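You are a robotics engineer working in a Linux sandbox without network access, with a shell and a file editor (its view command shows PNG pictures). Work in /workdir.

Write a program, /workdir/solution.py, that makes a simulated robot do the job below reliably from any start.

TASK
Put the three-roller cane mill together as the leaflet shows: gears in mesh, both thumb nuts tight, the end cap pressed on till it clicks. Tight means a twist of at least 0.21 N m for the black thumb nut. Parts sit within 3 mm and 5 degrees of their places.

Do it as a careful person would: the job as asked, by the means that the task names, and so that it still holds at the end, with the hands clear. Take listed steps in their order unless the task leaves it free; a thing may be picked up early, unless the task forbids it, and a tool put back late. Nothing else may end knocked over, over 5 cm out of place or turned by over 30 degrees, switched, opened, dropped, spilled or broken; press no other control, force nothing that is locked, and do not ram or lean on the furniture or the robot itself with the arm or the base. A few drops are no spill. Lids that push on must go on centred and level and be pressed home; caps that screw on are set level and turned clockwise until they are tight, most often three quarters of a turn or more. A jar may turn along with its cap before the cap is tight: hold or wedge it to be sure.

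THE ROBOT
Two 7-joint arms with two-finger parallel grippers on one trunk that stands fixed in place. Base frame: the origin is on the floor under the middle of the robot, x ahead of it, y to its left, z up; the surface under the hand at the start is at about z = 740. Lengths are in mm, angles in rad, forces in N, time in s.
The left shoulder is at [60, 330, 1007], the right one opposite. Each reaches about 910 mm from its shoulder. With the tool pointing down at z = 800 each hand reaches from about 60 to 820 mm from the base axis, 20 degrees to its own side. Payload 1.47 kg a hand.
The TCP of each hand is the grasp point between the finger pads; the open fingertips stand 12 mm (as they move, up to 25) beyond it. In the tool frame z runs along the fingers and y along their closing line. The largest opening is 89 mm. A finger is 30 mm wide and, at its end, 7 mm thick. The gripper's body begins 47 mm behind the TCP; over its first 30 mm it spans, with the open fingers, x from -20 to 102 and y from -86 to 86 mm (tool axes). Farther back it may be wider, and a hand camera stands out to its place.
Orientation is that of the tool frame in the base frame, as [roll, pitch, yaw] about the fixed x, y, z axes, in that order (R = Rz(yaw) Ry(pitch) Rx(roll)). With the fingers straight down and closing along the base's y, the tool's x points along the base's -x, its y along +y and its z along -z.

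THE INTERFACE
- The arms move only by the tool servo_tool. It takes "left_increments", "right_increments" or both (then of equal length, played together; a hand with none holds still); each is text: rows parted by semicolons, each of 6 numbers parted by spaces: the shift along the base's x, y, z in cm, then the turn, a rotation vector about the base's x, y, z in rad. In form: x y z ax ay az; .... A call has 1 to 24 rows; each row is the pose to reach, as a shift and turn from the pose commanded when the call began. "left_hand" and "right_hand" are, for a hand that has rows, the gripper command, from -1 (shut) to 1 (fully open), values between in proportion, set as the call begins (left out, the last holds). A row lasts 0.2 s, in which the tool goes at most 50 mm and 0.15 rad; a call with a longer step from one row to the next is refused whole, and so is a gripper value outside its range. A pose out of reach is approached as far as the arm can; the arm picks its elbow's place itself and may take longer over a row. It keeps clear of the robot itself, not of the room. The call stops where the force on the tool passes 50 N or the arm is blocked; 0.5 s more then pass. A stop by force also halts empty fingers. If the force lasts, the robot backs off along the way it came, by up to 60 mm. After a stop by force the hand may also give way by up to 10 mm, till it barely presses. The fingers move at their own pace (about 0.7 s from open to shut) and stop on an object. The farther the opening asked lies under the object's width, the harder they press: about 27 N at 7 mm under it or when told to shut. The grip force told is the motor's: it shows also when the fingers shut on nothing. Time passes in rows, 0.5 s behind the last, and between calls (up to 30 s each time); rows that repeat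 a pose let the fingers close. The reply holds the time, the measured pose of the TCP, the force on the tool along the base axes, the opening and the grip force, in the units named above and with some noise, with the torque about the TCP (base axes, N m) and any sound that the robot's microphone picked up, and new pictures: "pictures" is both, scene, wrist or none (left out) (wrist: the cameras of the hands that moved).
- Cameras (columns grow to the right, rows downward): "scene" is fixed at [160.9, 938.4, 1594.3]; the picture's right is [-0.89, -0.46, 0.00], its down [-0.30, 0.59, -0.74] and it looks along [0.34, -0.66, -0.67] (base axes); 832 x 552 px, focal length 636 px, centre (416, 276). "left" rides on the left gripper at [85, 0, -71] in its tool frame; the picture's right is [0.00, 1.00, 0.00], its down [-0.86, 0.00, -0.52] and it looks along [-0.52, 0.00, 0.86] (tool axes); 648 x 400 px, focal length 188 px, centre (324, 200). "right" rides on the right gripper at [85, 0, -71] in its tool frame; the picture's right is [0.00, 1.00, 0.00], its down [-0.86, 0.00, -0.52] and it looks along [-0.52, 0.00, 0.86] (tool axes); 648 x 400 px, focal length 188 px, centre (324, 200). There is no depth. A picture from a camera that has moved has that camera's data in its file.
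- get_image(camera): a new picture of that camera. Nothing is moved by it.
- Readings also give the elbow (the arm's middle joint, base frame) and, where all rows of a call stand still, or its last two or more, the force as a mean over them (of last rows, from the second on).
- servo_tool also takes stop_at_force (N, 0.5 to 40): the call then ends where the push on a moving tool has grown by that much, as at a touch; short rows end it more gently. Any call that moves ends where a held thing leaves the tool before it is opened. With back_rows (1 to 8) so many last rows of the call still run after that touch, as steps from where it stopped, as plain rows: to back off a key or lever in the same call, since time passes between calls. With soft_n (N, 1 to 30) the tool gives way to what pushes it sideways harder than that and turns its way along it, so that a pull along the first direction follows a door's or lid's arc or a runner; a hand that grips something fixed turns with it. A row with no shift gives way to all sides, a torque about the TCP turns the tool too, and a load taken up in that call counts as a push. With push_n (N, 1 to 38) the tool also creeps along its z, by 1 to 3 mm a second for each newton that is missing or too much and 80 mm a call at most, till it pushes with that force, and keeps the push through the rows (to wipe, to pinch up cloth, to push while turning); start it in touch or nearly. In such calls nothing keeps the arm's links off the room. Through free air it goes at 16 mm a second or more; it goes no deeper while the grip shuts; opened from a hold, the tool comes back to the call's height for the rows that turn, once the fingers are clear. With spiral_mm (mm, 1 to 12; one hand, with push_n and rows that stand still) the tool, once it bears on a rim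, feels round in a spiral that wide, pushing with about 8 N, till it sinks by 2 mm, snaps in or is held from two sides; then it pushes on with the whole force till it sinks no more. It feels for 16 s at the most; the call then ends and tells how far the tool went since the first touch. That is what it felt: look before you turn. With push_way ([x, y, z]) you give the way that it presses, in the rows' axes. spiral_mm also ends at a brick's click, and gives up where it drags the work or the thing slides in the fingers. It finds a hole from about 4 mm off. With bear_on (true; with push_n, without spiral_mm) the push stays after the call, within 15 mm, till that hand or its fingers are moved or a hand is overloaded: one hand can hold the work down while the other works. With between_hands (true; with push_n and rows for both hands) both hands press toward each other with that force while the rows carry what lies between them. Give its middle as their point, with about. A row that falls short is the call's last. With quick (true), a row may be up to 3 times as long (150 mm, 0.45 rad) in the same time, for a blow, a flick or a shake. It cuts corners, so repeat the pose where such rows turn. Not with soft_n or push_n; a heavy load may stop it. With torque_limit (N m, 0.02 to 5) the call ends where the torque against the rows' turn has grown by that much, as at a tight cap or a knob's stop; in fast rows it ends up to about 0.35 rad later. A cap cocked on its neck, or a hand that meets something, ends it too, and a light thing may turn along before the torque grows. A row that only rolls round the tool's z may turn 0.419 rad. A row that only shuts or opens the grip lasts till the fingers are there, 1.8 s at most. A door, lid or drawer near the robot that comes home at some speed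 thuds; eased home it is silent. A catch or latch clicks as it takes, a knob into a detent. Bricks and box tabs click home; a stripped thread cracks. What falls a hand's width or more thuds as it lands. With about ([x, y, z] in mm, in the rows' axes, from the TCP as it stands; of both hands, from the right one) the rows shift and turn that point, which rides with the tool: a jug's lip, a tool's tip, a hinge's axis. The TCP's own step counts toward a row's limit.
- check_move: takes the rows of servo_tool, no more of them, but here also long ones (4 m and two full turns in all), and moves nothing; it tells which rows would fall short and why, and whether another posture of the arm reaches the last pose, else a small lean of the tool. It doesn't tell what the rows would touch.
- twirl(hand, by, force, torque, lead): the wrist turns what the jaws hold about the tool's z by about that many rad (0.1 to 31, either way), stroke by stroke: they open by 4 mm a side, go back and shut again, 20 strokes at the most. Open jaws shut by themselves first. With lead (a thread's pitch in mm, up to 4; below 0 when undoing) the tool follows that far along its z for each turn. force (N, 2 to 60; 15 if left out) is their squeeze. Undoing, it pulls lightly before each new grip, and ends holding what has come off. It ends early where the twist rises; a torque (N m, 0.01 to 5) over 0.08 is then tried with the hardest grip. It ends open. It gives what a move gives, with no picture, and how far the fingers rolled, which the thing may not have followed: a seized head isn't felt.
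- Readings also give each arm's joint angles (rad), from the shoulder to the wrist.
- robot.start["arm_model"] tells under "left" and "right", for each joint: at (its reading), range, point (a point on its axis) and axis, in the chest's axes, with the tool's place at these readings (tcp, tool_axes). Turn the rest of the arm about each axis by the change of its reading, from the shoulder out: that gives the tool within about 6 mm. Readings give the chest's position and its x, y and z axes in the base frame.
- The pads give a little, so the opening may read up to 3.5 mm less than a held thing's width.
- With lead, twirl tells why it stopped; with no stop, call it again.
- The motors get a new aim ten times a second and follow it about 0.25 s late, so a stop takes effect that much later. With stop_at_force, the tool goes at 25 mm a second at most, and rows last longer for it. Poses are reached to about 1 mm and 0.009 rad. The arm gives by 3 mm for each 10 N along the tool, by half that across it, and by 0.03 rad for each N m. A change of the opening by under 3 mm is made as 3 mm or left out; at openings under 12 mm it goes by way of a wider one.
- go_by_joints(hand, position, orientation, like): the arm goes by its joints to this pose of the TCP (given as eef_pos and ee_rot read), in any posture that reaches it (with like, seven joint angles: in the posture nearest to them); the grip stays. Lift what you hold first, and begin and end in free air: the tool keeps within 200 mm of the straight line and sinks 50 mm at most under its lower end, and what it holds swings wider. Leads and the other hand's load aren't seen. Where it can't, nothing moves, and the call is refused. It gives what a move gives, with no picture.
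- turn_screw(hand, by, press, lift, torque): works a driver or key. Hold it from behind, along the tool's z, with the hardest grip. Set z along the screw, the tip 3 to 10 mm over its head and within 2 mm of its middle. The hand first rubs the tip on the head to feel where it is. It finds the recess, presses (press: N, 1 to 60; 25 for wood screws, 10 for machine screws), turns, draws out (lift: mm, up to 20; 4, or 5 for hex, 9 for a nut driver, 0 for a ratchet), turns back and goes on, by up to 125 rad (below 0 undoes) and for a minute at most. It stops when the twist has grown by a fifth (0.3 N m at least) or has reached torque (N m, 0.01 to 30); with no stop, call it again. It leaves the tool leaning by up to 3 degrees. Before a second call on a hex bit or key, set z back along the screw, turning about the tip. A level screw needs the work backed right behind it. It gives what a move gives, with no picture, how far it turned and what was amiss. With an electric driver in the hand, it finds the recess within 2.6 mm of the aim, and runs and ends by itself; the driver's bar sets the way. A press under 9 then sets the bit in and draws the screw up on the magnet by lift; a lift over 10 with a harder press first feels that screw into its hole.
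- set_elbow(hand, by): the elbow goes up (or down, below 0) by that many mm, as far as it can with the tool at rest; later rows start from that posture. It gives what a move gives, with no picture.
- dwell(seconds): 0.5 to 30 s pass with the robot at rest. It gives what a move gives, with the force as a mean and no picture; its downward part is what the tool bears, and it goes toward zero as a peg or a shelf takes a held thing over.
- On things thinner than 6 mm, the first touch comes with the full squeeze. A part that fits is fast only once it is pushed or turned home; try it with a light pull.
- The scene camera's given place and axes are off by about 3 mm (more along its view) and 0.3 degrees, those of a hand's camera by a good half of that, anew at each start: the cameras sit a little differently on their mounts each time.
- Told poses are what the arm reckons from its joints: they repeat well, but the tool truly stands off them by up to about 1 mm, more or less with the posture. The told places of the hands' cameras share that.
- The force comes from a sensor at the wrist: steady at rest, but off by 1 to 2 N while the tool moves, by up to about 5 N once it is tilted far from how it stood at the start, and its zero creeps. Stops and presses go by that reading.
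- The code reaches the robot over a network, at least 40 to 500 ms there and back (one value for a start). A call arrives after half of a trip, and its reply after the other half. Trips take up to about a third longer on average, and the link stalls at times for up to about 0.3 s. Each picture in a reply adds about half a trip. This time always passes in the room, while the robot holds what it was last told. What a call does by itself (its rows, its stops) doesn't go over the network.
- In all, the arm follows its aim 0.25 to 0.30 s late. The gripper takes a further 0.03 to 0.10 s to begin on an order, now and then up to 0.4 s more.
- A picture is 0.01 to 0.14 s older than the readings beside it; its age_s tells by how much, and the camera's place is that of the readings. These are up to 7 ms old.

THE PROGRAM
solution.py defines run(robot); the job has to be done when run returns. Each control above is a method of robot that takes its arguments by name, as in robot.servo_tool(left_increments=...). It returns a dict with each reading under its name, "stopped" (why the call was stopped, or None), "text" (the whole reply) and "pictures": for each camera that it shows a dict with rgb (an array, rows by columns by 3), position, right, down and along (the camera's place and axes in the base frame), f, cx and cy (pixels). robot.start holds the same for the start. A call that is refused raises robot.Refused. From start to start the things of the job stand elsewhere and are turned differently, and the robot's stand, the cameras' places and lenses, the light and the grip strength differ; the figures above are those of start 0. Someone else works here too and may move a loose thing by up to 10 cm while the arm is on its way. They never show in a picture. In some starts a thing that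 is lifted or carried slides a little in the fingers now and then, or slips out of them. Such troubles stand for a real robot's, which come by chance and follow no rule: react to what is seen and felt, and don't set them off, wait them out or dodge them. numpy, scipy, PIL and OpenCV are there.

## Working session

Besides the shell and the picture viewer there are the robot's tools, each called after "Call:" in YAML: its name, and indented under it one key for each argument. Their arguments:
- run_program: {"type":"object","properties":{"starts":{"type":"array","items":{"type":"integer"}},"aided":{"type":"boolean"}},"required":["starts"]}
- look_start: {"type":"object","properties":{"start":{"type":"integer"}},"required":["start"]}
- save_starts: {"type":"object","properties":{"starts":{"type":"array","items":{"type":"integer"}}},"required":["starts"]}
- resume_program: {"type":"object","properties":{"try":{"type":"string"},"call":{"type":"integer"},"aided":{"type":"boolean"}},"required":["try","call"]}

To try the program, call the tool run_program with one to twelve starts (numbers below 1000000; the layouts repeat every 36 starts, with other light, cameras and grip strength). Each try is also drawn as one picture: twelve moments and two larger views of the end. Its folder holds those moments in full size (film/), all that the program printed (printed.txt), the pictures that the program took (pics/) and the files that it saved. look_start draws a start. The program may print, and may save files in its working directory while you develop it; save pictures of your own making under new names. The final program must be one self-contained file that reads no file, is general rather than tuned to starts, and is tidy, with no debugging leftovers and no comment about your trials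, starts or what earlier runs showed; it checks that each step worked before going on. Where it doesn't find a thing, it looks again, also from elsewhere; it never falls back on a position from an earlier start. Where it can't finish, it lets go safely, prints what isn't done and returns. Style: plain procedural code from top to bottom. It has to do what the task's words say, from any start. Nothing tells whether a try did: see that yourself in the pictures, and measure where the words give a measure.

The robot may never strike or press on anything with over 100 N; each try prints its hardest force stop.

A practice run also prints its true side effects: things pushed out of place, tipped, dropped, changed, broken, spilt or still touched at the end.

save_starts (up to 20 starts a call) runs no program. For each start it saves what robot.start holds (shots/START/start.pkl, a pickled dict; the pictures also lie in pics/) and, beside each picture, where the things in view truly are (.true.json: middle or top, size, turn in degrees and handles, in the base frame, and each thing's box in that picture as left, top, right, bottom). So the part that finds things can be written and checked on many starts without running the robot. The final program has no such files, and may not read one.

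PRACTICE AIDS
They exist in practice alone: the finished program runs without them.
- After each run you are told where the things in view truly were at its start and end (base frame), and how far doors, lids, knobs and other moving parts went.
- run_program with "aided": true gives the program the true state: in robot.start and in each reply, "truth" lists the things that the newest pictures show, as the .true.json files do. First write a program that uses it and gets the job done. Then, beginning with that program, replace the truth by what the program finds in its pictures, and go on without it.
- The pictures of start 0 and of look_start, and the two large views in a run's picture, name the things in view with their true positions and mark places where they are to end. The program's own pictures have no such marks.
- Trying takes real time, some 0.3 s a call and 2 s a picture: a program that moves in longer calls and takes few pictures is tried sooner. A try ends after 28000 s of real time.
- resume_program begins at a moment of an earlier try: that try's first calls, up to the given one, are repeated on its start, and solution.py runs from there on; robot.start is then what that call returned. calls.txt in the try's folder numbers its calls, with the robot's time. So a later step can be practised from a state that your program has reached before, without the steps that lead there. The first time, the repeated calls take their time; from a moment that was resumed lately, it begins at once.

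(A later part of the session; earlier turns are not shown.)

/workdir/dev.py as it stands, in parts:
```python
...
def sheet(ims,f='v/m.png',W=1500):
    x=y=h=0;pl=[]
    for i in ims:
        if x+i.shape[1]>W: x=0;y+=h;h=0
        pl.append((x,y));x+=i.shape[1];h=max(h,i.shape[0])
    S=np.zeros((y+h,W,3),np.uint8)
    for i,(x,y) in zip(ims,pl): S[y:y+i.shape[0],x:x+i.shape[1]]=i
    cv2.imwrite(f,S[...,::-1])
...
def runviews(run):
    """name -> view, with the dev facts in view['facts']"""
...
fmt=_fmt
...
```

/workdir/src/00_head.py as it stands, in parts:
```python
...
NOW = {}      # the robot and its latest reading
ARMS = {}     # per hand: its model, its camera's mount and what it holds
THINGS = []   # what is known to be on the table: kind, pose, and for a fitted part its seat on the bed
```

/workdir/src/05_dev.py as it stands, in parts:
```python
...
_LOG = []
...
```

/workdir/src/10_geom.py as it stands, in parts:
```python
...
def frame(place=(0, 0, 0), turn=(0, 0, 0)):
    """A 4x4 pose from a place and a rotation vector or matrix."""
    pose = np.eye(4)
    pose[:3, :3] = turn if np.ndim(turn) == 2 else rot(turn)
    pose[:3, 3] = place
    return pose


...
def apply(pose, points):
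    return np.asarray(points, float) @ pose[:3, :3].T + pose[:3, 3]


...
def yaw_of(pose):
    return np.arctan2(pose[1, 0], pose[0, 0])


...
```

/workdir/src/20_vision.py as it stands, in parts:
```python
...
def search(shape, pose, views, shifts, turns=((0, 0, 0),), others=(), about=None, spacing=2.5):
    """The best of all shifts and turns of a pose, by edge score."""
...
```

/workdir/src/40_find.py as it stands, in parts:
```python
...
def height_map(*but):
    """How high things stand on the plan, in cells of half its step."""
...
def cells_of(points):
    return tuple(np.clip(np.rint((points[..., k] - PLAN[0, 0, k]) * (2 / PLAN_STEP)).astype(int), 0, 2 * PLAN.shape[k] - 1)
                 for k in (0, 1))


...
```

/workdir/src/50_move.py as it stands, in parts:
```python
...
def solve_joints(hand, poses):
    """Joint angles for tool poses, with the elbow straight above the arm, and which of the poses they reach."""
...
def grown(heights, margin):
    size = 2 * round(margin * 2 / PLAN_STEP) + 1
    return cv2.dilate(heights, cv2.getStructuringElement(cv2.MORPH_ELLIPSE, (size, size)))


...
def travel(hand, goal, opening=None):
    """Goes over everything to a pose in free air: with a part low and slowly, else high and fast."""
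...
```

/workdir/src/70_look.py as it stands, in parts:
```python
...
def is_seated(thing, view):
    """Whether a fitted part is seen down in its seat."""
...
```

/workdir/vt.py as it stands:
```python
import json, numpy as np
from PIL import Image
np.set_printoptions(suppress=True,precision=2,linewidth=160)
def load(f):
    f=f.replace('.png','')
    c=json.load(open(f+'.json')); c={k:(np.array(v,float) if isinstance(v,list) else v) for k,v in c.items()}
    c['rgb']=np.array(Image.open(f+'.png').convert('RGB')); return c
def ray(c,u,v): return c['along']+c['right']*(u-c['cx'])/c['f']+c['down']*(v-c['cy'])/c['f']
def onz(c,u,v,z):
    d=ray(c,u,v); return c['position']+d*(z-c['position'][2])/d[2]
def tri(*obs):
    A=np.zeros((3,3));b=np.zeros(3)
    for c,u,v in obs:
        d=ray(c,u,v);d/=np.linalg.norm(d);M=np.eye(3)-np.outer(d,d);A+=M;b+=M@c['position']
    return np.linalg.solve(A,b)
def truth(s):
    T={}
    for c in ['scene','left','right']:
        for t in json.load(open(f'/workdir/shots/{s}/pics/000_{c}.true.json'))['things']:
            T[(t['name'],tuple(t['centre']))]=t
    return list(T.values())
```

View /workdir/v/m.png

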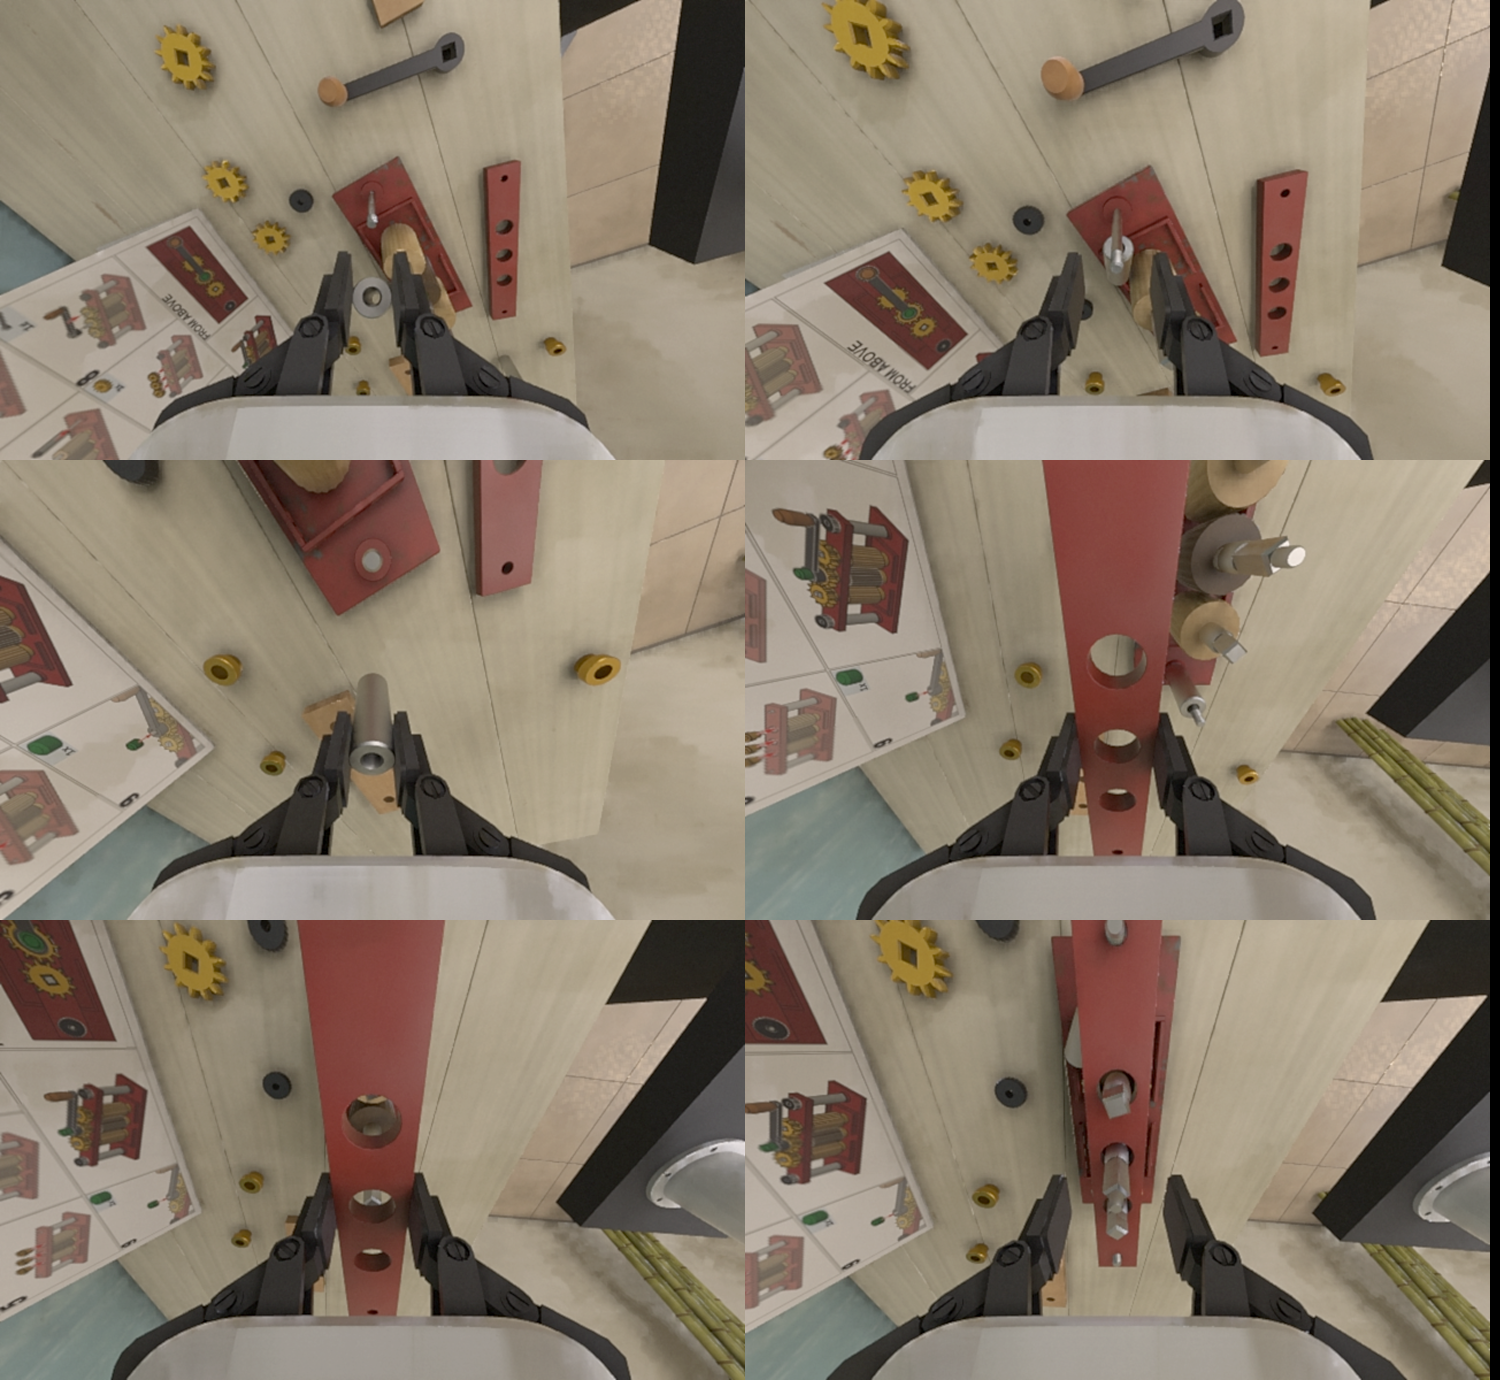

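```bash
cd /workdir; ./lr 025_start53 121 123 250;  ./lr 025_start53 50 76 200 'mill'; sed -n 120,124p runs/025_start53/calls.txt | cut -c1-300; ls runs/025_start53 | grep -v fit_ | tr '\n' ' '
```

```text
 323.6 #121 L 3 <463.6 665.5 828.0|179.6 0.2 -44.6> err [-0.7,-0.4,-0.4] F [0.2,-0.3,-0.8] op 23.10 20.30  
 323.6 #121 travel left heights [91,91,91,91,108,108,108,91,91,106,160]
 334.2 #123 L 41 <615.3 225.2 930.6|-179.7 0.1 -113.4> err [0.66,0.05,0.61] F [0.1,0.1,-1.0] op 23.10 20.00  
 133.3 #50 view 1 pale roller <538.2 675.1 740.4|0.0 0.0 -0.0> [-0.4,0.41,0.01] like 0.42 0.51
 136.0 #51 L 6 <537.7 675.1 893.7|-179.9 -0.0 -60.1> err [-0.46,-0.04,0.16] F [-0.1,-0.1,0.2] op 30.40 0.10  
 136.0 #52 view 2 pale roller <538.4 674.7 740.7|0.0 0.0 -60.0> [0.22,-0.48,0.32] like 0.42 0.39
 140.1 #53 L 14 <538.3 674.1 843.8|180.0 -0.1 -60.1> err [-0.08,-0.55,-0.06] F [0.0,0.4,0.3] op 30.40 0.10  
 141.3 #54 L 2 <538.2 675.0 844.3|180.0 -0.1 -60.1> err [-0.18,0.35,0.44] F [-0.2,-0.4,0.3] op 15.80 17.40  
 141.3 #55 held fresh pale roller change [0.92,-0.3,0.03] [0.2,0.58,-0.0] share 0.47 edges 0.50
 143.1 #56 L 3 <538.0 675.0 856.6|-179.9 -0.0 -60.1> err [-0.2,0.0,0.3] F [0.0,0.5,-2.7] op 15.80 18.40  
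 143.1 #56 travel left heights [119,119,119,119,122,122,159,221]
 151.3 #58 L 30 <598.9 389.9 960.0|-179.9 0.4 -113.9> err [0.71,-0.18,-0.59] F [0.0,0.0,-3.0] op 15.80 17.80  
 151.3 #59 held  pale roller change [-0.02,0.13,-3.79] [-0.04,-4.67,0.0] share 0.05 edges 0.07
 154.3 #60 L 8 <562.3 313.4 888.7|-179.9 -4.0 -114.1> err [-0.34,0.17,0.62] F [0.2,0.0,-1.2] op 15.80 17.80  
 154.3 #61 held  pale roller change [1.43,-0.64,-8.15] [-0.18,-3.26,0.01] share 0.25 edges 0.28
 156.2 #62 L 2 <563.5 312.5 888.2|-179.5 -2.7 -113.8> err [2.28,1.31,6.76] F [-0.8,0.4,8.7] op 15.80 18.40  
 157.7 #63 L 12 <563.5 311.7 888.0|-179.8 -2.8 -113.7> err [2.28,0.51,23.35] F [0.3,0.6,-1.5] op 15.80 18.40 TOUCH4
 157.7 #63 LOWER pale roller [2.64,0.33,20.36]
 159.3 #64 L 4 <563.8 311.5 887.9|180.0 -2.8 -113.7> err [0.3,-0.2,-0.1] F [-0.7,0.7,7.1] op 15.80 18.20  
 159.3 #64 PUSH [2.51,0.31,20.25]
 176.3 #65 L 4 <563.4 311.6 884.0|-179.9 -2.7 -114.6> err [-0.4,0.1,-3.9] F [-0.5,0.6,4.2] op 15.80 17.20  the left tool went since the first touch: [-0.2,0.1,-3.8]
 176.3 #65 SPIRAL [2.44,0.49,16.36]
 177.8 #66 L 10 <563.5 311.1 883.7|179.9 -2.8 -113.9> err [-0.15,-0.58,19.05] F [-0.1,0.0,-1.9] op 15.50 18.50 TOUCH4
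 179.2 #67 L 10 <562.5 310.8 883.8|179.9 -2.8 -113.9> err [1.28,-0.39,19.15] F [0.1,0.2,-1.8] op 15.50 17.70 TOUCH4
 179.2 #67 LOWER pale roller [1.11,-0.35,16.15]
 180.8 #68 L 4 <564.4 311.9 883.6|-179.8 -2.8 -113.7> err [1.9,1.1,-0.2] F [-0.9,1.0,6.6] op 15.50 18.00  
 180.8 #68 PUSH [3.54,0.53,15.96]
 197.8 #69 L 4 <564.5 312.5 880.0|-179.5 -2.5 -112.7> err [0.1,0.6,-3.6] F [0.2,-0.1,4.9] op 15.50 17.90  the left tool went since the first touch: [0.2,0.6,-3.8]
 197.8 #69 SPIRAL [4.35,1.46,12.37]
 199.3 #70 L 8 <565.4 312.3 879.6|-179.7 -2.6 -113.4> err [-0.17,-0.35,14.95] F [0.4,-0.3,-2.6] op 15.50 17.70 TOUCH4
 199.3 #71 held  pale roller change [0.33,-0.52,-0.86] [-0.06,-5.41,0.0] share 0.30 edges 0.30
 201.1 #72 L 12 <565.9 312.3 879.6|-179.8 -2.6 -113.4> err [3.87,-0.52,22.23] F [0.0,0.0,-1.9] op 15.50 17.90 TOUCH3
 201.1 #72 LOWER pale roller [5.69,3.28,19.31]
 202.8 #73 L 4 <566.9 311.9 879.5|-179.6 -2.3 -113.4> err [1.0,-0.4,-0.1] F [-1.4,0.2,6.9] op 15.50 18.10  
 202.8 #73 PUSH [7.22,3.33,19.24]
 219.8 #74 L 4 <566.3 311.4 876.3|-179.5 -2.3 -113.8> err [-0.6,-0.5,-3.2] F [-0.2,0.6,4.9] op 15.50 18.10  the left tool went since the first touch: [-0.5,-1.0,-3.3]
 219.8 #74 SPIRAL [6.84,2.73,16.04]
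 221.2 #75 L 10 <566.7 311.4 876.4|-179.6 -2.7 -113.8> err [-2.17,-4.15,19.03] F [-0.1,0.0,-2.5] op 15.50 17.70 TOUCH3
 221.2 #75 TROUBLE the pale roller does not go in
 223.4 #76 L 7 <567.4 311.8 906.4|-179.6 -2.7 -113.8> err [0.7,0.4,0.0] F [0.0,0.1,-2.5] op 15.50 17.90  
 223.4 #76 SPOT pale roller <544.0 504.0 740.0|0.0 0.0 -90.0> <543.2 504.4 844.4|-179.9 -4.9 -90.1>
 223.4 #76 travel left heights [215,130,120,120,120]
120 322.1 s get_image
121 323.6 s servo_tool
122 330.0 s servo_tool
123 334.2 s servo_tool
124 334.5 s get_image
calls.txt film film.png log.txt pics printed.txt solution.py state_000.pkl state_030.pkl state_048.pkl state_075.pkl state_113.pkl state_133.pkl state_152.pkl state_172.pkl state_191.pkl state_208.pkl state_225.pkl state_243.pkl state_268.pkl state_294.pkl state_317.pkl state_330.pkl state_367.pkl state_389.pkl state_414.pkl state_438.pkl state_459.pkl views.pkl 
```

```bash
cd /workdir; cat > t.py <<'E'
from dev import *
V=runviews('025_start53')
def tr(k,name):
    T=V[k]['facts']['truth']; T=T['things'] if isinstance(T,dict) else T
    return [t for t in T if name in t['name']]
for k in (55,59,61,71):
    at=V[k]['tool']
    for t in tr(k,'pale'):
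        if norm(np.array(t['centre'])-at[:3,3])<90: print(k,'roller in tool',apply(inv(at),t['centre']).round(1),t['tilt'])
# replay of the pillar's path
a,b,c,r,n=pickle.load(open('runs/025_start53/state_113.pkl','rb')); THINGS[:]=V[120]['facts']['things']; ARMS.update(b); NOW.update(n); 
ARMS['left']['held']=V[124]['facts']['held']
print(fmt(ARMS['left']['held']['grip']))
start=frame((463.6,665.5,828.0),Rotation.from_euler('xyz',np.radians([179.6,.2,-44.6])).as_matrix()); goal=V[124]['tool']
q=solve_joints('left',[start])[0][0]
NOW['reading']=dict(r,left_eef_pos=start[:3,3],left_ee_rot=np.radians([179.6,.2,-44.6]),left_opening=23.1)|{'left_joint angles':q}
def follow(hand,poses,*a,**k):
    for p in poses:
        bot=apply(p@ARMS['left']['held']['grip'],[0,0,0]); print(p[:3,3].round(),'bottom',bot.round(),'map',[round(float(grown(height_map(),m)[cells_of(bot)])+740) for m in (12,20,30)])
    raise SystemExit
for t in THINGS: print(t['kind'],t['pose'][:3,3].round(),end='; ')
travel('left',goal)
E
./py t.py
```

```text
55 roller in tool [-0.2  0.2 44.3] 1
59 roller in tool [-15.9   0.6  60.1] 6
61 roller in tool [-15.8   0.1  59.7] 1
71 roller in tool [-13.1  -0.1  51.1] 1
<-0.3 0.1 75.8|-180.0 0.2 0.4>
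bed [568. 264. 740.]; plate [439. 314. 740.]; leaflet [826. 282. 745.]; rack [660. 599. 739.]; block [484. -21. 741.]; crank [454.  48. 743.]; gear [751.  61. 741.]; gear [745. 154. 741.]; gear [702. -58. 741.]; bush [777. 544. 740.]; bush [734. 407. 740.]; bush [385. 561. 740.]; nut [681. 258. 740.]; nut [673. 121. 740.]; cap [488. -83. 741.]; pillar [475. 582. 740.]; dark roller [568. 264. 756.]; pale roller [573. 217. 756.]; pale roller [563. 312. 756.]; Traceback (most recent call last):
  File "/workdir/t.py", line 22, in <module>
    travel('left',goal)
    ~~~~~~^^^^^^^^^^^^^
  File "/workdir/src/50_move.py", line 192, in travel
    if (follow(hand, [*up, *path] + [*down[::-1], goal] * (not tight), 22 if held else 45, opening)
        ~~~~~~^^^^^^^^^^^^^^^^^^^^^^^^^^^^^^^^^^^^^^^^^^^^^^^^^^^^^^^^^^^^^^^^^^^^^^^^^^^^^^^^^^^^^
  File "/workdir/src/50_move.py", line 134, in follow
    stopped = act('servo_tool', **options)['stopped']
              ~~~^^^^^^^^^^^^^^^^^^^^^^^^^
  File "/workdir/src/50_move.py", line 94, in act
    NOW['reading'] = getattr(NOW['robot'], control)(**arguments)
                             ~~~^^^^^^^^^
KeyError: 'robot'
```

```bash
cd /workdir; cat > t.py <<'E'
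from dev import *
import dev
V=runviews('025_start53')
def tr(k,name):
    T=V[k]['facts']['truth']; T=T['things'] if isinstance(T,dict) else T
    return [t for t in T if name in t['name']]
for k in sorted(V)[:40]: print(k,[(t['centre'][:2],t['yaw']) for t in tr(k,'holder')],end=' ')
class Done(Exception): pass
def follow(hand,poses,*a,**k):
    for p in poses:
        bot=apply(p@ARMS['left']['held']['grip'],[0,0,0]); print(bot.round().astype(int).tolist(),end=' ')
    raise Done
dev.follow=follow
for st,k0,k1,pos,rpy in ((48,55,59,(538.0,675.0,856.6),(-179.9,0,-60.1)),(113,120,124,(463.6,665.5,828.0),(179.6,.2,-44.6))):
    a,b,c,r,n=pickle.load(open('runs/025_start53/state_%03d.pkl'%st,'rb')); THINGS[:]=V[k0]['facts']['things']; ARMS.update(b); NOW.update(n); 
    ARMS['left']['held']=V[k1]['facts']['held']
    start=frame(pos,Rotation.from_euler('xyz',np.radians(rpy)).as_matrix()); goal=V[k1]['tool']
    q=solve_joints('left',[start])[0][0]
    NOW['reading']=dict(r,left_eef_pos=start[:3,3],left_ee_rot=np.radians(rpy),left_opening=ARMS['left']['held']['width'])|{'left_joint angles':q}
    print('\n')
    for t in THINGS: 
        if t['pose'][1,3]>300: print(t['kind'],t['pose'][:3,3].round(),round(np.degrees(yaw_of(t['pose']))),end='; ')
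    print()
    try: travel('left',goal)
    except Done: pass
E
./py t.py
```

```text
6 [] 9 [] 11 [] 13 [] 15 [] 17 [] 20 [] 23 [] 25 [] 30 [] 32 [] 34 [] 37 [] 41 [] 43 [] 48 [] 50 [] 52 [] 55 [] 59 [] 61 [] 71 [] 79 [] 86 [] 89 [] 92 [] 94 [] 96 [] 98 [] 100 [] 103 [] 106 [] 108 [] 113 [] 115 [] 117 [] 120 [] 124 [] 126 [] 133 [] 

plate [440. 314. 740.] 81; rack [661. 599. 740.] 90; bush [777. 544. 740.] 0; bush [734. 407. 741.] 0; bush [385. 562. 740.] 0; pillar [464. 665. 740.] 0; pillar [475. 582. 740.] 0; 
[538, 675, 755] [538, 675, 755] [545, 662, 755] [552, 649, 755] [558, 636, 755] [563, 623, 755] [569, 610, 755] [574, 596, 755] [578, 583, 755] [582, 569, 755] [586, 555, 755] [589, 542, 755] [592, 528, 758] [595, 514, 758] [597, 500, 758] [599, 486, 758] [600, 472, 758] [601, 459, 755] [601, 445, 774] [601, 431, 795] [601, 417, 816] [600, 404, 836] [599, 390, 856] [599, 390, 856] [599, 390, 856] 

plate [439. 314. 740.] 81; rack [660. 599. 739.] 90; bush [777. 544. 740.] 0; bush [734. 407. 740.] 0; bush [385. 561. 740.] 0; pillar [475. 582. 740.] 0; pale roller [563. 312. 756.] -69; 
[463, 665, 755] [463, 665, 755] [480, 658, 755] [496, 649, 755] [512, 641, 755] [528, 632, 755] [543, 622, 755] [558, 612, 755] [572, 602, 755] [585, 592, 755] [597, 580, 755] [608, 569, 772] [619, 557, 772] [629, 545, 772] [637, 532, 772] [645, 519, 772] [651, 505, 772] [657, 491, 772] [662, 476, 772] [665, 461, 772] [667, 446, 755] [669, 431, 755] [669, 415, 755] [669, 399, 755] [667, 382, 755] [664, 365, 755] [661, 348, 755] [657, 331, 760] [652, 314, 770] [646, 296, 796] [639, 279, 824] [632, 261, 824] [624, 243, 825] [616, 225, 855] [616, 225, 855] [616, 225, 855] 
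```

```bash
cd /workdir; for s in 65 36 49 51 52 55 58; do echo "== $s"; ./lg 025_start$s 'TROUBLE|SLIDE|BLOCKED' 150; done; n=$(./lg 025_start65 'TROUBLE the left' | head -1 | awk '{print substr($2,2)}'); ./lr 025_start65 $((n-6)) $((n+2)) 260 'find|resurvey'
```

```text
== 65
 143.2 #61 TROUBLE the left arm was stopped on its way
 310.9 #140 BLOCKED plate None
 310.9 #140 SLIDE plate <539.3 287.5 739.4|0.0 0.0 89.8> [-21.21,-21.21,0.0] left
1240.4 #443 TROUBLE the gear slipped out of the fingers
1343.4 #489 TROUBLE the crank slipped out of the fingers
== 36
 210.2 #92 TROUBLE the pillar is not where it was
 475.6 #207 TROUBLE the nut slipped out of the fingers
1059.5 #350 TROUBLE the gear slipped out of the fingers
== 49
 296.6 #131 TROUBLE the fingers missed the bush
== 51
 443.3 #172 TROUBLE the fingers missed the bush
== 52
 356.7 #142 TROUBLE the bush slipped out of the fingers
 410.4 #159 TROUBLE the bush is not where it was
 601.0 #228 BLOCKED bush None
 601.0 #228 SLIDE bush <454.9 212.2 749.7|0.0 70.1 -4.4> [-44.86,3.49,0.0] right
 673.8 #245 TROUBLE the fingers missed the bush
 725.3 #261 TROUBLE the bush is not where it was
== 55
 877.3 #283 TROUBLE the gear is not where it was
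1079.8 #377 TROUBLE the crank slipped out of the fingers
== 58
 204.4 #90 TROUBLE the pillar is not where it was
 295.6 #126 TROUBLE the plate is not where it was
 131.3 #55 L 2 <769.5 445.9 844.4|-179.9 -14.1 -44.9> err [0.15,-0.2,0.12] F [0.1,0.3,0.6] op 15.90 20.20  
 131.3 #56 held fresh dark roller change [-0.12,0.19,0.02] [-0.24,0.11,0.0] share 0.63 edges 0.57
 132.8 #57 L 3 <769.4 446.2 857.4|-179.9 -14.2 -44.9> err [-0.1,0.3,1.0] F [0.3,-0.3,-2.7] op 15.90 20.20  
 132.8 #57 travel left heights [124,123,120,129,184,222,256]
 140.6 #59 L 29 <613.7 279.8 1002.1|179.8 -14.3 -74.6> err [0.14,-0.56,-0.05] F [0.4,-0.4,-3.2] op 15.90 19.80  
 140.6 #60 held  dark roller change [0.21,0.05,-2.45] [0.08,-3.91,-0.0] share 0.54 edges 0.45
 140.6 #60 mill <629.5 216.6 739.6|0.0 0.0 90.6> moved [-0.23,-0.24,-0.94] share 0.65 edges 0.65
 143.2 #61 L 9 <629.2 218.5 921.7|179.7 -17.7 -74.4> err [-0.25,1.36,32.67] F [0.4,0.3,-2.7] op 15.90 20.30 FORCE9
 143.2 #61 TROUBLE the left arm was stopped on its way
 145.3 #62 L 7 <629.0 218.2 952.1|179.7 -17.6 -74.5> err [-0.2,-0.3,0.4] F [0.4,-0.1,-2.8] op 15.90 19.40  stops so far: 1,the hardest at 50 N
 145.3 #62 SPOT dark roller <589.0 510.0 740.0|0.0 0.0 -45.0> <588.7 510.5 847.5|179.9 -17.9 -44.9>
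 145.3 #62 travel left heights [237,156,123,123,125,126,123,125]
```

```bash
cd /workdir; ./lr 025_start49 125 132 200 'find|resurvey|travel'; ./lr 025_start51 166 173 200 'find|resurvey|travel'; ./lr 025_start52 136 290 190 'resurvey|travel|^.{6} #[0-9]+ [LR] |mill '
```

```text
 281.4 #125 L 21 <351.3 623.2 830.3|180.0 -0.4 -45.3> err [0.09,0.33,-0.54] F [0.1,0.4,0.1] op 45.90 0.20  
 281.4 #126 view 1 bush <413.9 561.8 740.4|0.0 0.0 -0.0> [1.43,-0.2,-0.48] like 0.73 0.76
 286.3 #127 L 6 <414.2 561.2 798.4|-179.9 0.1 -59.9> err [0.27,-0.58,0.31] F [0.0,0.3,0.3] op 45.90 0.00  
 286.3 #128 view 2 bush <414.2 561.7 740.3|0.0 0.0 0.0> [0.27,-0.04,-0.08] like 0.82 1.00
 294.5 #129 L 7 <413.9 562.1 777.7|180.0 0.1 -59.9> err [-0.3,0.37,0.18] F [0.2,0.2,0.0] op 45.90 0.10  
 295.5 #130 L 2 <414.0 561.1 777.5|-179.9 0.1 -59.9> err [-0.2,-0.63,-0.02] F [0.1,0.4,-0.1] op 22.70 0.00  
 296.6 #131 L 2 <414.8 562.4 777.2|-179.9 0.1 -59.9> err [0.6,0.67,-0.32] F [0.1,0.5,-0.1] op 45.90 0.10  
 296.6 #131 TROUBLE the fingers missed the bush
 298.7 #132 L 7 <413.9 562.0 807.2|-179.9 0.1 -60.0> err [-0.9,-0.4,0.0] F [-0.1,0.5,0.0] op 45.90 0.00  
 426.0 #166 L 17 <415.7 543.6 834.7|179.9 -0.2 -29.9> err [0.04,-0.39,0.21] F [-0.5,-0.2,-0.1] op 45.60 0.10  
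 426.0 #167 view 1 bush <490.1 503.1 740.3|0.0 0.0 -0.0> [0.91,0.99,0.79] like 0.70 0.67
 431.8 #168 L 6 <490.4 503.2 797.9|179.9 0.3 -30.1> err [0.35,0.09,-0.13] F [-0.5,-0.3,-0.2] op 45.60 0.10  
 431.8 #169 view 2 bush <490.1 502.9 740.0|0.0 0.0 0.0> [0.02,-0.18,-0.32] like 0.83 0.99
 440.7 #170 L 7 <489.4 503.2 777.7|179.8 -0.2 -30.1> err [-0.67,0.26,0.49] F [-0.7,0.0,0.1] op 45.60 0.10  
 442.0 #171 L 2 <490.4 503.2 776.6|-179.9 -0.0 -30.1> err [0.33,0.26,-0.61] F [-0.5,0.6,-0.2] op 22.80 0.10  
 443.3 #172 L 2 <490.3 501.8 778.0|-179.9 -0.0 -30.1> err [0.23,-1.14,0.79] F [-0.5,0.1,-0.1] op 45.60 0.00  
 443.3 #172 TROUBLE the fingers missed the bush
 445.7 #173 L 7 <490.2 502.3 807.7|-179.8 -0.0 -30.1> err [-0.1,0.5,-0.3] F [-0.7,-0.1,0.2] op 45.60 0.10  
 341.6 #137 view 2 bush <441.6 168.1 740.3|0.0 0.0 0.0> [-0.38,0.08,0.01] like 0.78 1.00
 351.8 #140 held fresh bush change [-0.36,-0.16,0.02] [0.04,-0.01,0.0] share 0.76 edges 0.58
 356.7 #142 TROUBLE the bush slipped out of the fingers
 393.9 #155 find bush [((0.6),[454.0,209.0,750.0],1)]
 393.9 #155 SURVEY lacks []
 393.9 #155 STEP bush 0 cost 0.02 left 0.00 <668.6 652.1 739.6|0.0 0.0 -0.0>
 404.2 #157 view 1 bush <669.5 652.5 740.1|0.0 0.0 -0.0> [0.88,0.38,0.51] like 0.71 0.72
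 410.4 #159 view 2 bush <669.4 652.5 740.1|0.0 0.0 -0.0> [-0.01,0.01,-0.02] like 0.01 0.00
 410.4 #159 TROUBLE the bush is not where it was
 448.7 #170 find bush [((0.78),[663.0,737.0,740.0],0)]
 448.7 #170 SURVEY lacks []
 448.7 #170 STEP bush 0 cost 2.06 left 0.00 <682.9 454.7 740.5|0.0 0.0 0.0>
 456.3 #172 view 1 bush <682.6 455.1 740.3|0.0 0.0 0.0> [-0.3,0.36,-0.18] like 0.69 0.70
 462.6 #174 view 2 bush <682.2 454.6 740.1|0.0 0.0 -0.0> [-0.36,-0.5,-0.25] like 0.83 1.00
 473.5 #177 held fresh bush change [-0.2,-0.09,0.07] [0.06,-0.21,-0.0] share 0.55 edges 0.71
 484.5 #181 held  bush change [-0.02,-0.01,-0.32] [0.02,-0.07,0.0] share 0.74 edges 0.61
 488.5 #183 held  bush change [-0.11,-0.01,-0.28] [-0.0,-0.09,-0.0] share 0.70 edges 0.55
 499.7 #186 LOWER bush [0.34,0.27,0.16]
 502.9 #189 SEATED bush [0.3,0.15,-0.7] 0.00 like 0.75
 502.9 #189 STEP bush -48 cost 9.32 left 1.00 <662.9 736.8 740.2|0.0 0.0 0.0>
 511.1 #192 view 1 bush <662.8 736.6 740.1|0.0 0.0 -0.0> [-0.07,-0.17,-0.1] like 0.68 0.68
 517.0 #194 view 2 bush <662.7 736.3 740.2|0.0 0.0 0.0> [-0.08,-0.34,0.08] like 0.80 0.97
 527.6 #197 held fresh bush change [0.2,-0.11,0.06] [0.04,0.0,-0.0] share 0.67 edges 0.55
 529.6 #198 SPOT bush <490.0 540.0 740.0|0.0 0.0 30.0> <489.6 539.9 773.5|179.7 -14.4 30.0>
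 535.3 #200 held  bush change [-0.08,-0.04,0.19] [-0.03,-0.11,0.0] share 0.69 edges 0.58
 546.1 #206 find bush [((0.71),[490.0,540.0,740.0],0),((0.71),[490.0,540.0,740.0],0)]
 546.1 #206 STEP bush -48 cost 2.17 left 0.00 <489.6 540.2 740.1|0.0 0.0 -0.0>
 549.6 #208 view 1 bush <489.9 540.5 740.1|0.0 0.0 -0.0> [0.32,0.3,-0.01] like 0.68 0.68
 555.4 #210 view 2 bush <490.0 540.0 740.4|0.0 0.0 -0.0> [0.07,-0.56,0.29] like 0.84 0.99
 566.5 #213 held fresh bush change [0.49,0.0,0.07] [0.02,-0.25,-0.0] share 0.59 edges 0.69
 578.5 #217 held  bush change [-0.01,-0.04,0.06] [-0.0,-0.01,0.0] share 0.72 edges 0.54
 581.5 #219 held  bush change [-0.02,-0.02,0.04] [0.02,0.0,0.0] share 0.66 edges 0.48
 588.7 #221 LOWER bush [0.06,0.43,12.68]
 590.4 #222 PUSH [0.56,0.19,12.38]
 593.3 #223 SPIRAL [-0.62,0.62,1.18]
 596.3 #226 SEATED bush [0.1,-0.0,2.4] -0.00 like 0.75
 601.0 #228 view 1 bush <454.9 212.2 749.7|0.0 70.1 -4.4> [0.21,1.75,-1.33] like 0.69 0.93
 601.0 #228 BLOCKED bush None
 601.0 #228 SLIDE bush <454.9 212.2 749.7|0.0 70.1 -4.4> [-44.86,3.49,0.0] right
 620.9 #232 view 1 bush <453.4 211.5 752.3|0.0 70.2 -4.6> [-1.53,-0.7,2.62] like 0.62 0.99
 633.7 #235 STEP bush 48 cost 14.85 left 4.00 <408.5 215.0 752.3|0.0 70.2 -4.6>
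 648.2 #239 view 1 bush <419.5 221.4 755.7|-0.3 89.6 0.2> [10.93,6.38,3.35] like 0.29 0.48
 662.3 #242 view 2 bush <428.6 215.0 755.3|0.4 89.0 4.4> [9.13,-6.33,-0.33] like 0.54 0.92
 673.8 #245 TROUBLE the fingers missed the bush
 715.9 #259 SURVEY lacks []
 715.9 #259 STEP bush 48 cost 31.84 left 4.00 <433.7 216.2 754.9|86.6 -90.0 92.6>
 725.3 #261 view 1 bush <449.4 226.1 755.3|-0.1 87.0 -179.9> [15.67,9.95,0.34] like 0.05 0.01
 725.3 #261 TROUBLE the bush is not where it was
 759.8 #272 find bush [((0.72),[458.0,215.0,739.0],0)]
 759.8 #272 SURVEY lacks []
 759.8 #272 STEP bush 48 cost 3.00 left 0.00 <458.2 215.2 739.2|0.0 0.0 -0.0>
 774.4 #275 view 1 bush <457.3 214.6 740.1|0.0 0.0 0.0> [-0.93,-0.58,0.92] like 0.80 0.88
 779.1 #277 view 2 bush <457.7 215.7 741.4|0.0 0.0 0.0> [0.43,1.02,1.26] like 0.76 1.00
 789.3 #280 held fresh bush change [-0.51,0.01,-0.0] [-0.02,-0.14,-0.0] share 0.74 edges 0.57
 797.4 #283 held  bush change [0.11,-0.07,-0.36] [-0.01,0.04,0.0] share 0.74 edges 0.56
 800.3 #285 held  bush change [0.06,-0.06,-0.31] [-0.02,0.07,-0.0] share 0.66 edges 0.49
 808.8 #287 LOWER bush [0.38,-0.52,1.72]
 811.9 #290 SEATED bush [0.02,-0.15,2.45] -0.00 like 0.72
 811.9 #290 STEP nut -118 cost 0.21 left 0.00 <425.7 73.6 739.9|0.0 0.0 0.0>
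```

```bash
cd /workdir; cat > t.py <<'E'
import re,glob,collections,numpy as np
H=collections.defaultdict(list); S=collections.defaultdict(list); slips=[]
for d in sorted(glob.glob('runs/02[125]_*')+glob.glob('runs/01[789]_*')):
    try: L=open(d+'/log.txt').read().split('\n')
    except: continue
    fresh=None; t0=0
    for l in L:
        m=re.match(r'\s*([\d.]+) #(\d+) held (fresh)? ?(.*) change (\[.*?\]) (\[.*?\]) share ([\d.]+) edges ([-\d.]+)',l)
        if m:
            e=float(m[8])
            if m[3]: fresh=e; t0=float(m[1]); H[m[4]+' fresh'].append((e,1,d[5:],m[2],m[5],m[6]))
            elif fresh: H[m[4]].append((e,e/fresh,d[5:],m[2],m[5],m[6]))
        m=re.match(r'\s*([\d.]+) #(\d+) SEATED (.*?) (\[.*?\]) ([-\d.]+) like ([\d.]+)',l)
        if m: S[m[3]].append((float(m[6]),d[5:],m[2],m[4]))
        m=re.match(r'\s*([\d.]+) #(\d+) TROUBLE the (.*) slipped',l)
        if m: slips.append((m[3],round(float(m[1])-t0)))
for k in sorted(H):
    v=sorted(H[k]); print(k,len(v),'med %.2f'%np.median([a[0] for a in v]),'low:',[(a[0],round(a[1],2),a[2][-7:],a[3])+((eval(a[4])[2],eval(a[5])[1]) if 'fresh' not in k else ()) for a in v[:(2 if 'fresh' in k else 5)]])
for k in S:
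    v=sorted(S[k]); print('SEATED',k,len(v),'med %.2f'%np.median([a[0] for a in v]),[a[0] for a in v[:6]],'dz',np.percentile([eval(a[3])[2] for a in v],(0,5,95,100)).round(1))
print(slips)
E
python t.py
```

```text
bush 199 med 0.59 low: [(0.46, 0.77, '_start7', '139', 0.26, -0.13), (0.48, 0.69, 'start28', '157', 0.15, -0.06), (0.48, 0.7, 'start52', '219', 0.04, 0.0), (0.48, 0.72, 'start34', '160', 0.16, -0.06), (0.48, 0.83, '_start7', '158', 0.3, -0.21)]
bush fresh 111 med 0.65 low: [(0.53, 1, '_start2', '190'), (0.53, 1, 'start14', '268')]
cap 66 med 0.46 low: [(0.22, 0.48, 'start49', '356', -0.02, 0.03), (0.24, 0.65, 'start14', '499', 0.61, -0.02), (0.28, 0.85, 'start65', '559', -0.21, 0.04), (0.29, 0.72, 'start14', '595', 0.73, -0.01), (0.29, 0.72, 'start52', '472', 0.17, 0.02)]
cap fresh 37 med 0.45 low: [(0.32, 1, '_start1', '466'), (0.33, 1, 'start65', '553')]
crank 63 med 0.61 low: [(0.14, 0.56, 'start26', '458', 0.22, 2.92), (0.18, 0.31, '_start2', '475', 0.2, -1.5), (0.45, 0.96, '_start1', '450', 0.51, -0.45), (0.47, 0.89, '_start7', '319', -0.59, 1.22), (0.5, 1.06, '_start1', '448', 1.1, -2.34)]
crank fresh 41 med 0.54 low: [(0.25, 1, 'start26', '454'), (0.38, 1, '_start7', '334')]
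dark roller 72 med 0.55 low: [(0.36, 0.84, '_start5', '66', 0.74, 3.12), (0.37, 0.86, 'start48', '64', -0.07, 0.83), (0.4, 1.08, 'start10', '62', -1.2, -0.03), (0.45, 0.75, 'start52', '43', 0.74, 2.97), (0.45, 0.79, 'start65', '60', -2.45, -3.91)]
dark roller fresh 42 med 0.60 low: [(0.28, 1, 'start10', '75'), (0.37, 1, 'start10', '58')]
gear 199 med 0.48 low: [(0.33, 0.72, '_start9', '458', -0.05, 0.11), (0.35, 0.61, '_start4', '368', 0.06, 0.02), (0.36, 0.77, '_start5', '286', 0.06, 0.14), (0.36, 0.78, '_start9', '460', -0.05, 0.18), (0.38, 0.73, 'start28', '267', 0.03, 0.04)]
gear fresh 120 med 0.55 low: [(0.42, 1, '_start7', '290'), (0.45, 1, 'start34', '331')]
nut 133 med 0.63 low: [(0.38, 0.84, 'start57', '194', -0.56, 0.15), (0.43, 1.13, '_start1', '262', 1.47, 0.03), (0.46, 0.88, 'start11', '268', -0.96, 0.04), (0.46, 0.98, 'start52', '303', -0.75, 0.16), (0.47, 0.81, 'start28', '216', -0.41, 0.26)]
nut fresh 74 med 0.52 low: [(0.34, 1, 'start14', '347'), (0.37, 1, 'start14', '255')]
pale roller 153 med 0.56 low: [(0.07, 0.14, 'start53', '59', -3.79, -4.67), (0.11, 0.22, 'start53', '79', -5.77, -4.6), (0.24, 2.67, '_start4', '62', 0.22, 4.18), (0.26, 0.53, 'start14', '100', -4.7, -4.49), (0.28, 0.56, 'start53', '61', -8.15, -3.26)]
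pale roller fresh 79 med 0.50 low: [(0.09, 1, '_start4', '58'), (0.21, 1, 'start11', '75')]
pillar 124 med 0.53 low: [(0.18, 0.34, 'start53', '126', -0.68, -5.5), (0.2, 0.38, 'start53', '124', -1.36, -5.62), (0.39, 0.91, 'start51', '80', -0.42, 0.93), (0.39, 1.03, '_start5', '81', -0.5, 1.23), (0.39, 1.11, 'start34', '99', -0.67, 0.13)]
pillar fresh 62 med 0.48 low: [(0.32, 1, '_start4', '115'), (0.35, 1, '_start1', '97')]
plate 63 med 0.71 low: [(0.58, 0.98, 'start34', '118', 0.03, 0.15), (0.61, 1.03, 'start34', '120', -0.54, -0.27), (0.63, 0.94, 'start65', '157', -0.62, -0.49), (0.63, 0.95, 'start51', '120', -0.55, -0.28), (0.64, 0.97, '_start7', '117', 0.07, 0.16)]
plate fresh 31 med 0.67 low: [(0.59, 1, 'start34', '113'), (0.6, 1, '_start1', '117')]
SEATED pale roller 56 med 0.51 [0.35, 0.42, 0.43, 0.44, 0.44, 0.45] dz [-1.4 -0.4  2.6  3.6]
SEATED dark roller 27 med 0.46 [0.36, 0.36, 0.43, 0.44, 0.44, 0.44] dz [-1.2 -0.4  2.6  3.1]
SEATED pillar 54 med 0.57 [0.4, 0.45, 0.46, 0.47, 0.48, 0.48] dz [-1.9 -1.   1.9  6.4]
SEATED plate 27 med 0.79 [0.71, 0.75, 0.75, 0.76, 0.76, 0.77] dz [-1.5 -1.2  3.   4. ]
SEATED bush 81 med 0.79 [0.55, 0.64, 0.67, 0.71, 0.72, 0.73] dz [-2.  -1.4  2.4  3.6]
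SEATED nut 53 med 0.68 [0.46, 0.46, 0.52, 0.53, 0.55, 0.56] dz [-2.8 -2.2  1.   2.5]
SEATED gear 75 med 0.67 [0.5, 0.53, 0.57, 0.59, 0.6, 0.61] dz [-1.6 -0.9  1.7  2.1]
SEATED crank 25 med 0.49 [0.34, 0.36, 0.41, 0.42, 0.44, 0.45] dz [-2.7 -2.3  6.5  7.2]
SEATED cap 25 med 0.72 [0.56, 0.64, 0.66, 0.66, 0.66, 0.68] dz [-0.3 -0.   2.3  2.6]
[('crank', 4), ('gear', 4), ('dark roller', 8), ('dark roller', 5), ('crank', 4), ('crank', 5), ('crank', 2), ('bush', 8), ('bush', 4), ('bush', 4), ('nut', 6), ('gear', 2), ('gear', 5), ('gear', 8), ('bush', 5), ('gear', 3), ('crank', 5), ('nut', 4), ('gear', 5), ('bush', 5), ('gear', 12), ('crank', 13), ('gear', 4), ('crank', 9)]
```

```bash
cd /workdir; cat > t.py <<'E'
from dev import *
import dev,re,collections
dev.dev_draw=lambda *a,**k:None
out=collections.defaultdict(list)
for run in sys.argv[1:]:
    V=runviews(run); L=open(f'runs/{run}/log.txt').read().split('\n'); last=[]
    for l in L:
        m=re.match(r'\s*[\d.]+ #(\d+) (mill|SEATED|STEP)',l)
        if not m: continue
        k=int(m[1])
        if m[2]=='STEP': last=[]
        elif m[2]=='mill' and k not in last: last.append(k)
        elif m[2]=='SEATED' and last:
            THINGS[:]=V[k]['facts']['things']; thing=THINGS[-1]
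            v=V[last[0]]; is_seated(thing,v); mm=re.search(r'(\[.*?\]) ([-\d.]+) like ([\d.]+)',dev._LOG[-1])
            out[thing['kind']].append((float(mm[3]),round(eval(mm[1])[2])))
for k in out: print(k,sorted(out[k])[::-1][:6])
E
./py t.py 025_start53 025_start36 025_start44 025_start48 025_start49 025_start57
```

```text
dark roller [(0.02, 17), (0.01, 17), (0.01, 17), (0.01, 9), (0.01, -1), (0.01, -3)]
pale roller [(0.03, 15), (0.03, 15), (0.02, 10), (0.02, -2), (0.01, 16), (0.01, 16)]
pillar [(0.0, 14), (0.0, 9), (0.0, 0), (0.0, -2), (0.0, -2), (0.0, -2)]
plate [(0.12, 7), (0.1, -2), (0.09, 6), (0.07, 3), (0.06, 13), (0.03, 11)]
bush [(0.02, -2), (0.02, -2), (0.02, -2), (0.01, 17), (0.01, -2), (0.01, -2)]
nut [(0.06, 8), (0.06, -2), (0.05, 8), (0.04, 12), (0.04, 3), (0.03, 10)]
gear [(0.17, -3), (0.14, 13), (0.14, -3), (0.13, 16), (0.13, 12), (0.13, -1)]
crank [(0.0, 11), (0.0, 11), (0.0, 11), (0.0, 9), (0.0, 6), (0.0, 1)]
cap [(0.14, 16), (0.12, 17), (0.1, 16), (0.09, 15), (0.08, 18), (0.07, 18)]
```

```bash
cd /workdir; grep -l "#475 held  crank" runs/*start2/log.txt; grep -l "#458 held  crank" runs/*start26/log.txt; grep -h "held.*crank\|SEATED crank\|LOWER crank" $(grep -l "#475 held  crank" runs/*start2/log.txt) $(grep -l "#458 held  crank" runs/*start26/log.txt) | cut -c1-150; grep -H "SEATED crank" runs/02[25]*/log.txt | awk '{print $1,$3,$6,$7,$8,$9,$11}' | sort -k5 -n | tail -5; cat > t.py <<'E'
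from dev import *
ims=[cv2.imread(f)[...,::-1] for f in glob.glob('runs/*start2/fit_475*held*')+glob.glob('runs/*start26/fit_458*held*')+glob.glob('runs/025_start49/fit_356*held*')+glob.glob('runs/*start14/fit_100*held*')]
sheet(ims)
E
./py t.py
```

```text
runs/018_start2/log.txt
runs/021_start26/log.txt
1200.2 #429 held fresh crank change [0.09, -0.16, -0.0] [0.09, 0.34, 0.21] share 0.46 edges 0.46
1307.6 #471 held fresh crank change [-0.13, -0.06, -0.07] [0.19, 0.25, 0.24] share 0.57 edges 0.59
1317.3 #475 held  crank change [-0.13, 0.01, 0.2] [-0.03, -1.5, -0.38] share 0.22 edges 0.18
1379.5 #499 held fresh crank change [0.31, -0.06, -0.09] [-0.09, -0.12, -0.19] share 0.67 edges 0.53
1465.1 #530 held fresh crank change [0.08, 0.12, -0.07] [-0.03, -0.12, 0.16] share 0.70 edges 0.55
1478.5 #534 held  crank change [0.05, 0.1, -0.33] [0.11, 0.23, 0.04] share 0.73 edges 0.62
1481.8 #536 held  crank change [0.02, 0.06, -0.22] [0.06, 0.17, 0.04] share 0.71 edges 0.62
1487.1 #538 LOWER crank [0.29, 0.8, -3.16]
1490.7 #541 LOWER crank [0.09, 0.21, 1.18]
1493.2 #544 SEATED crank [0.2, -0.09, 5.67] -0.04 share 0.55 edges [0.46] colour 0.51
1330.8 #454 held fresh crank change [-0.66, 0.09, 0.06] [-0.03, 0.06, -0.1] share 0.25 edges 0.25
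1339.7 #458 held  crank change [-0.21, 0.07, 0.22] [-0.03, 2.92, -0.41] share 0.18 edges 0.14
1368.8 #471 held fresh crank change [-0.04, 0.17, 0.18] [-0.01, 0.31, 0.31] share 0.70 edges 0.54
1381.3 #475 held  crank change [-0.2, 0.02, 0.17] [0.06, -0.29, 0.01] share 0.74 edges 0.63
1383.7 #477 held  crank change [-0.35, 0.04, 0.46] [0.03, -0.19, -0.03] share 0.75 edges 0.63
1389.0 #479 LOWER crank [0.02, 0.06, -3.55]
1392.6 #482 LOWER crank [-0.12, 0.19, 0.86]
1395.1 #485 SEATED crank [0.15, -0.17, 3.68] -0.38 like 0.51
runs/022_start7/log.txt:1118.6 SEATED 0.02, -1.12] 0.24 like 
runs/022_start29/log.txt:1924.1 SEATED -0.03, 2.96] 0.33 like 
runs/025_start36/log.txt:1173.4 SEATED -0.1, 4.31] 0.33 like 
runs/025_start57/log.txt: #322 [0.14, -0.13, 3.83] -0.06 0.53
runs/022_start3/log.txt: #323 [0.35, -0.1, 4.22] 0.21 0.44
```

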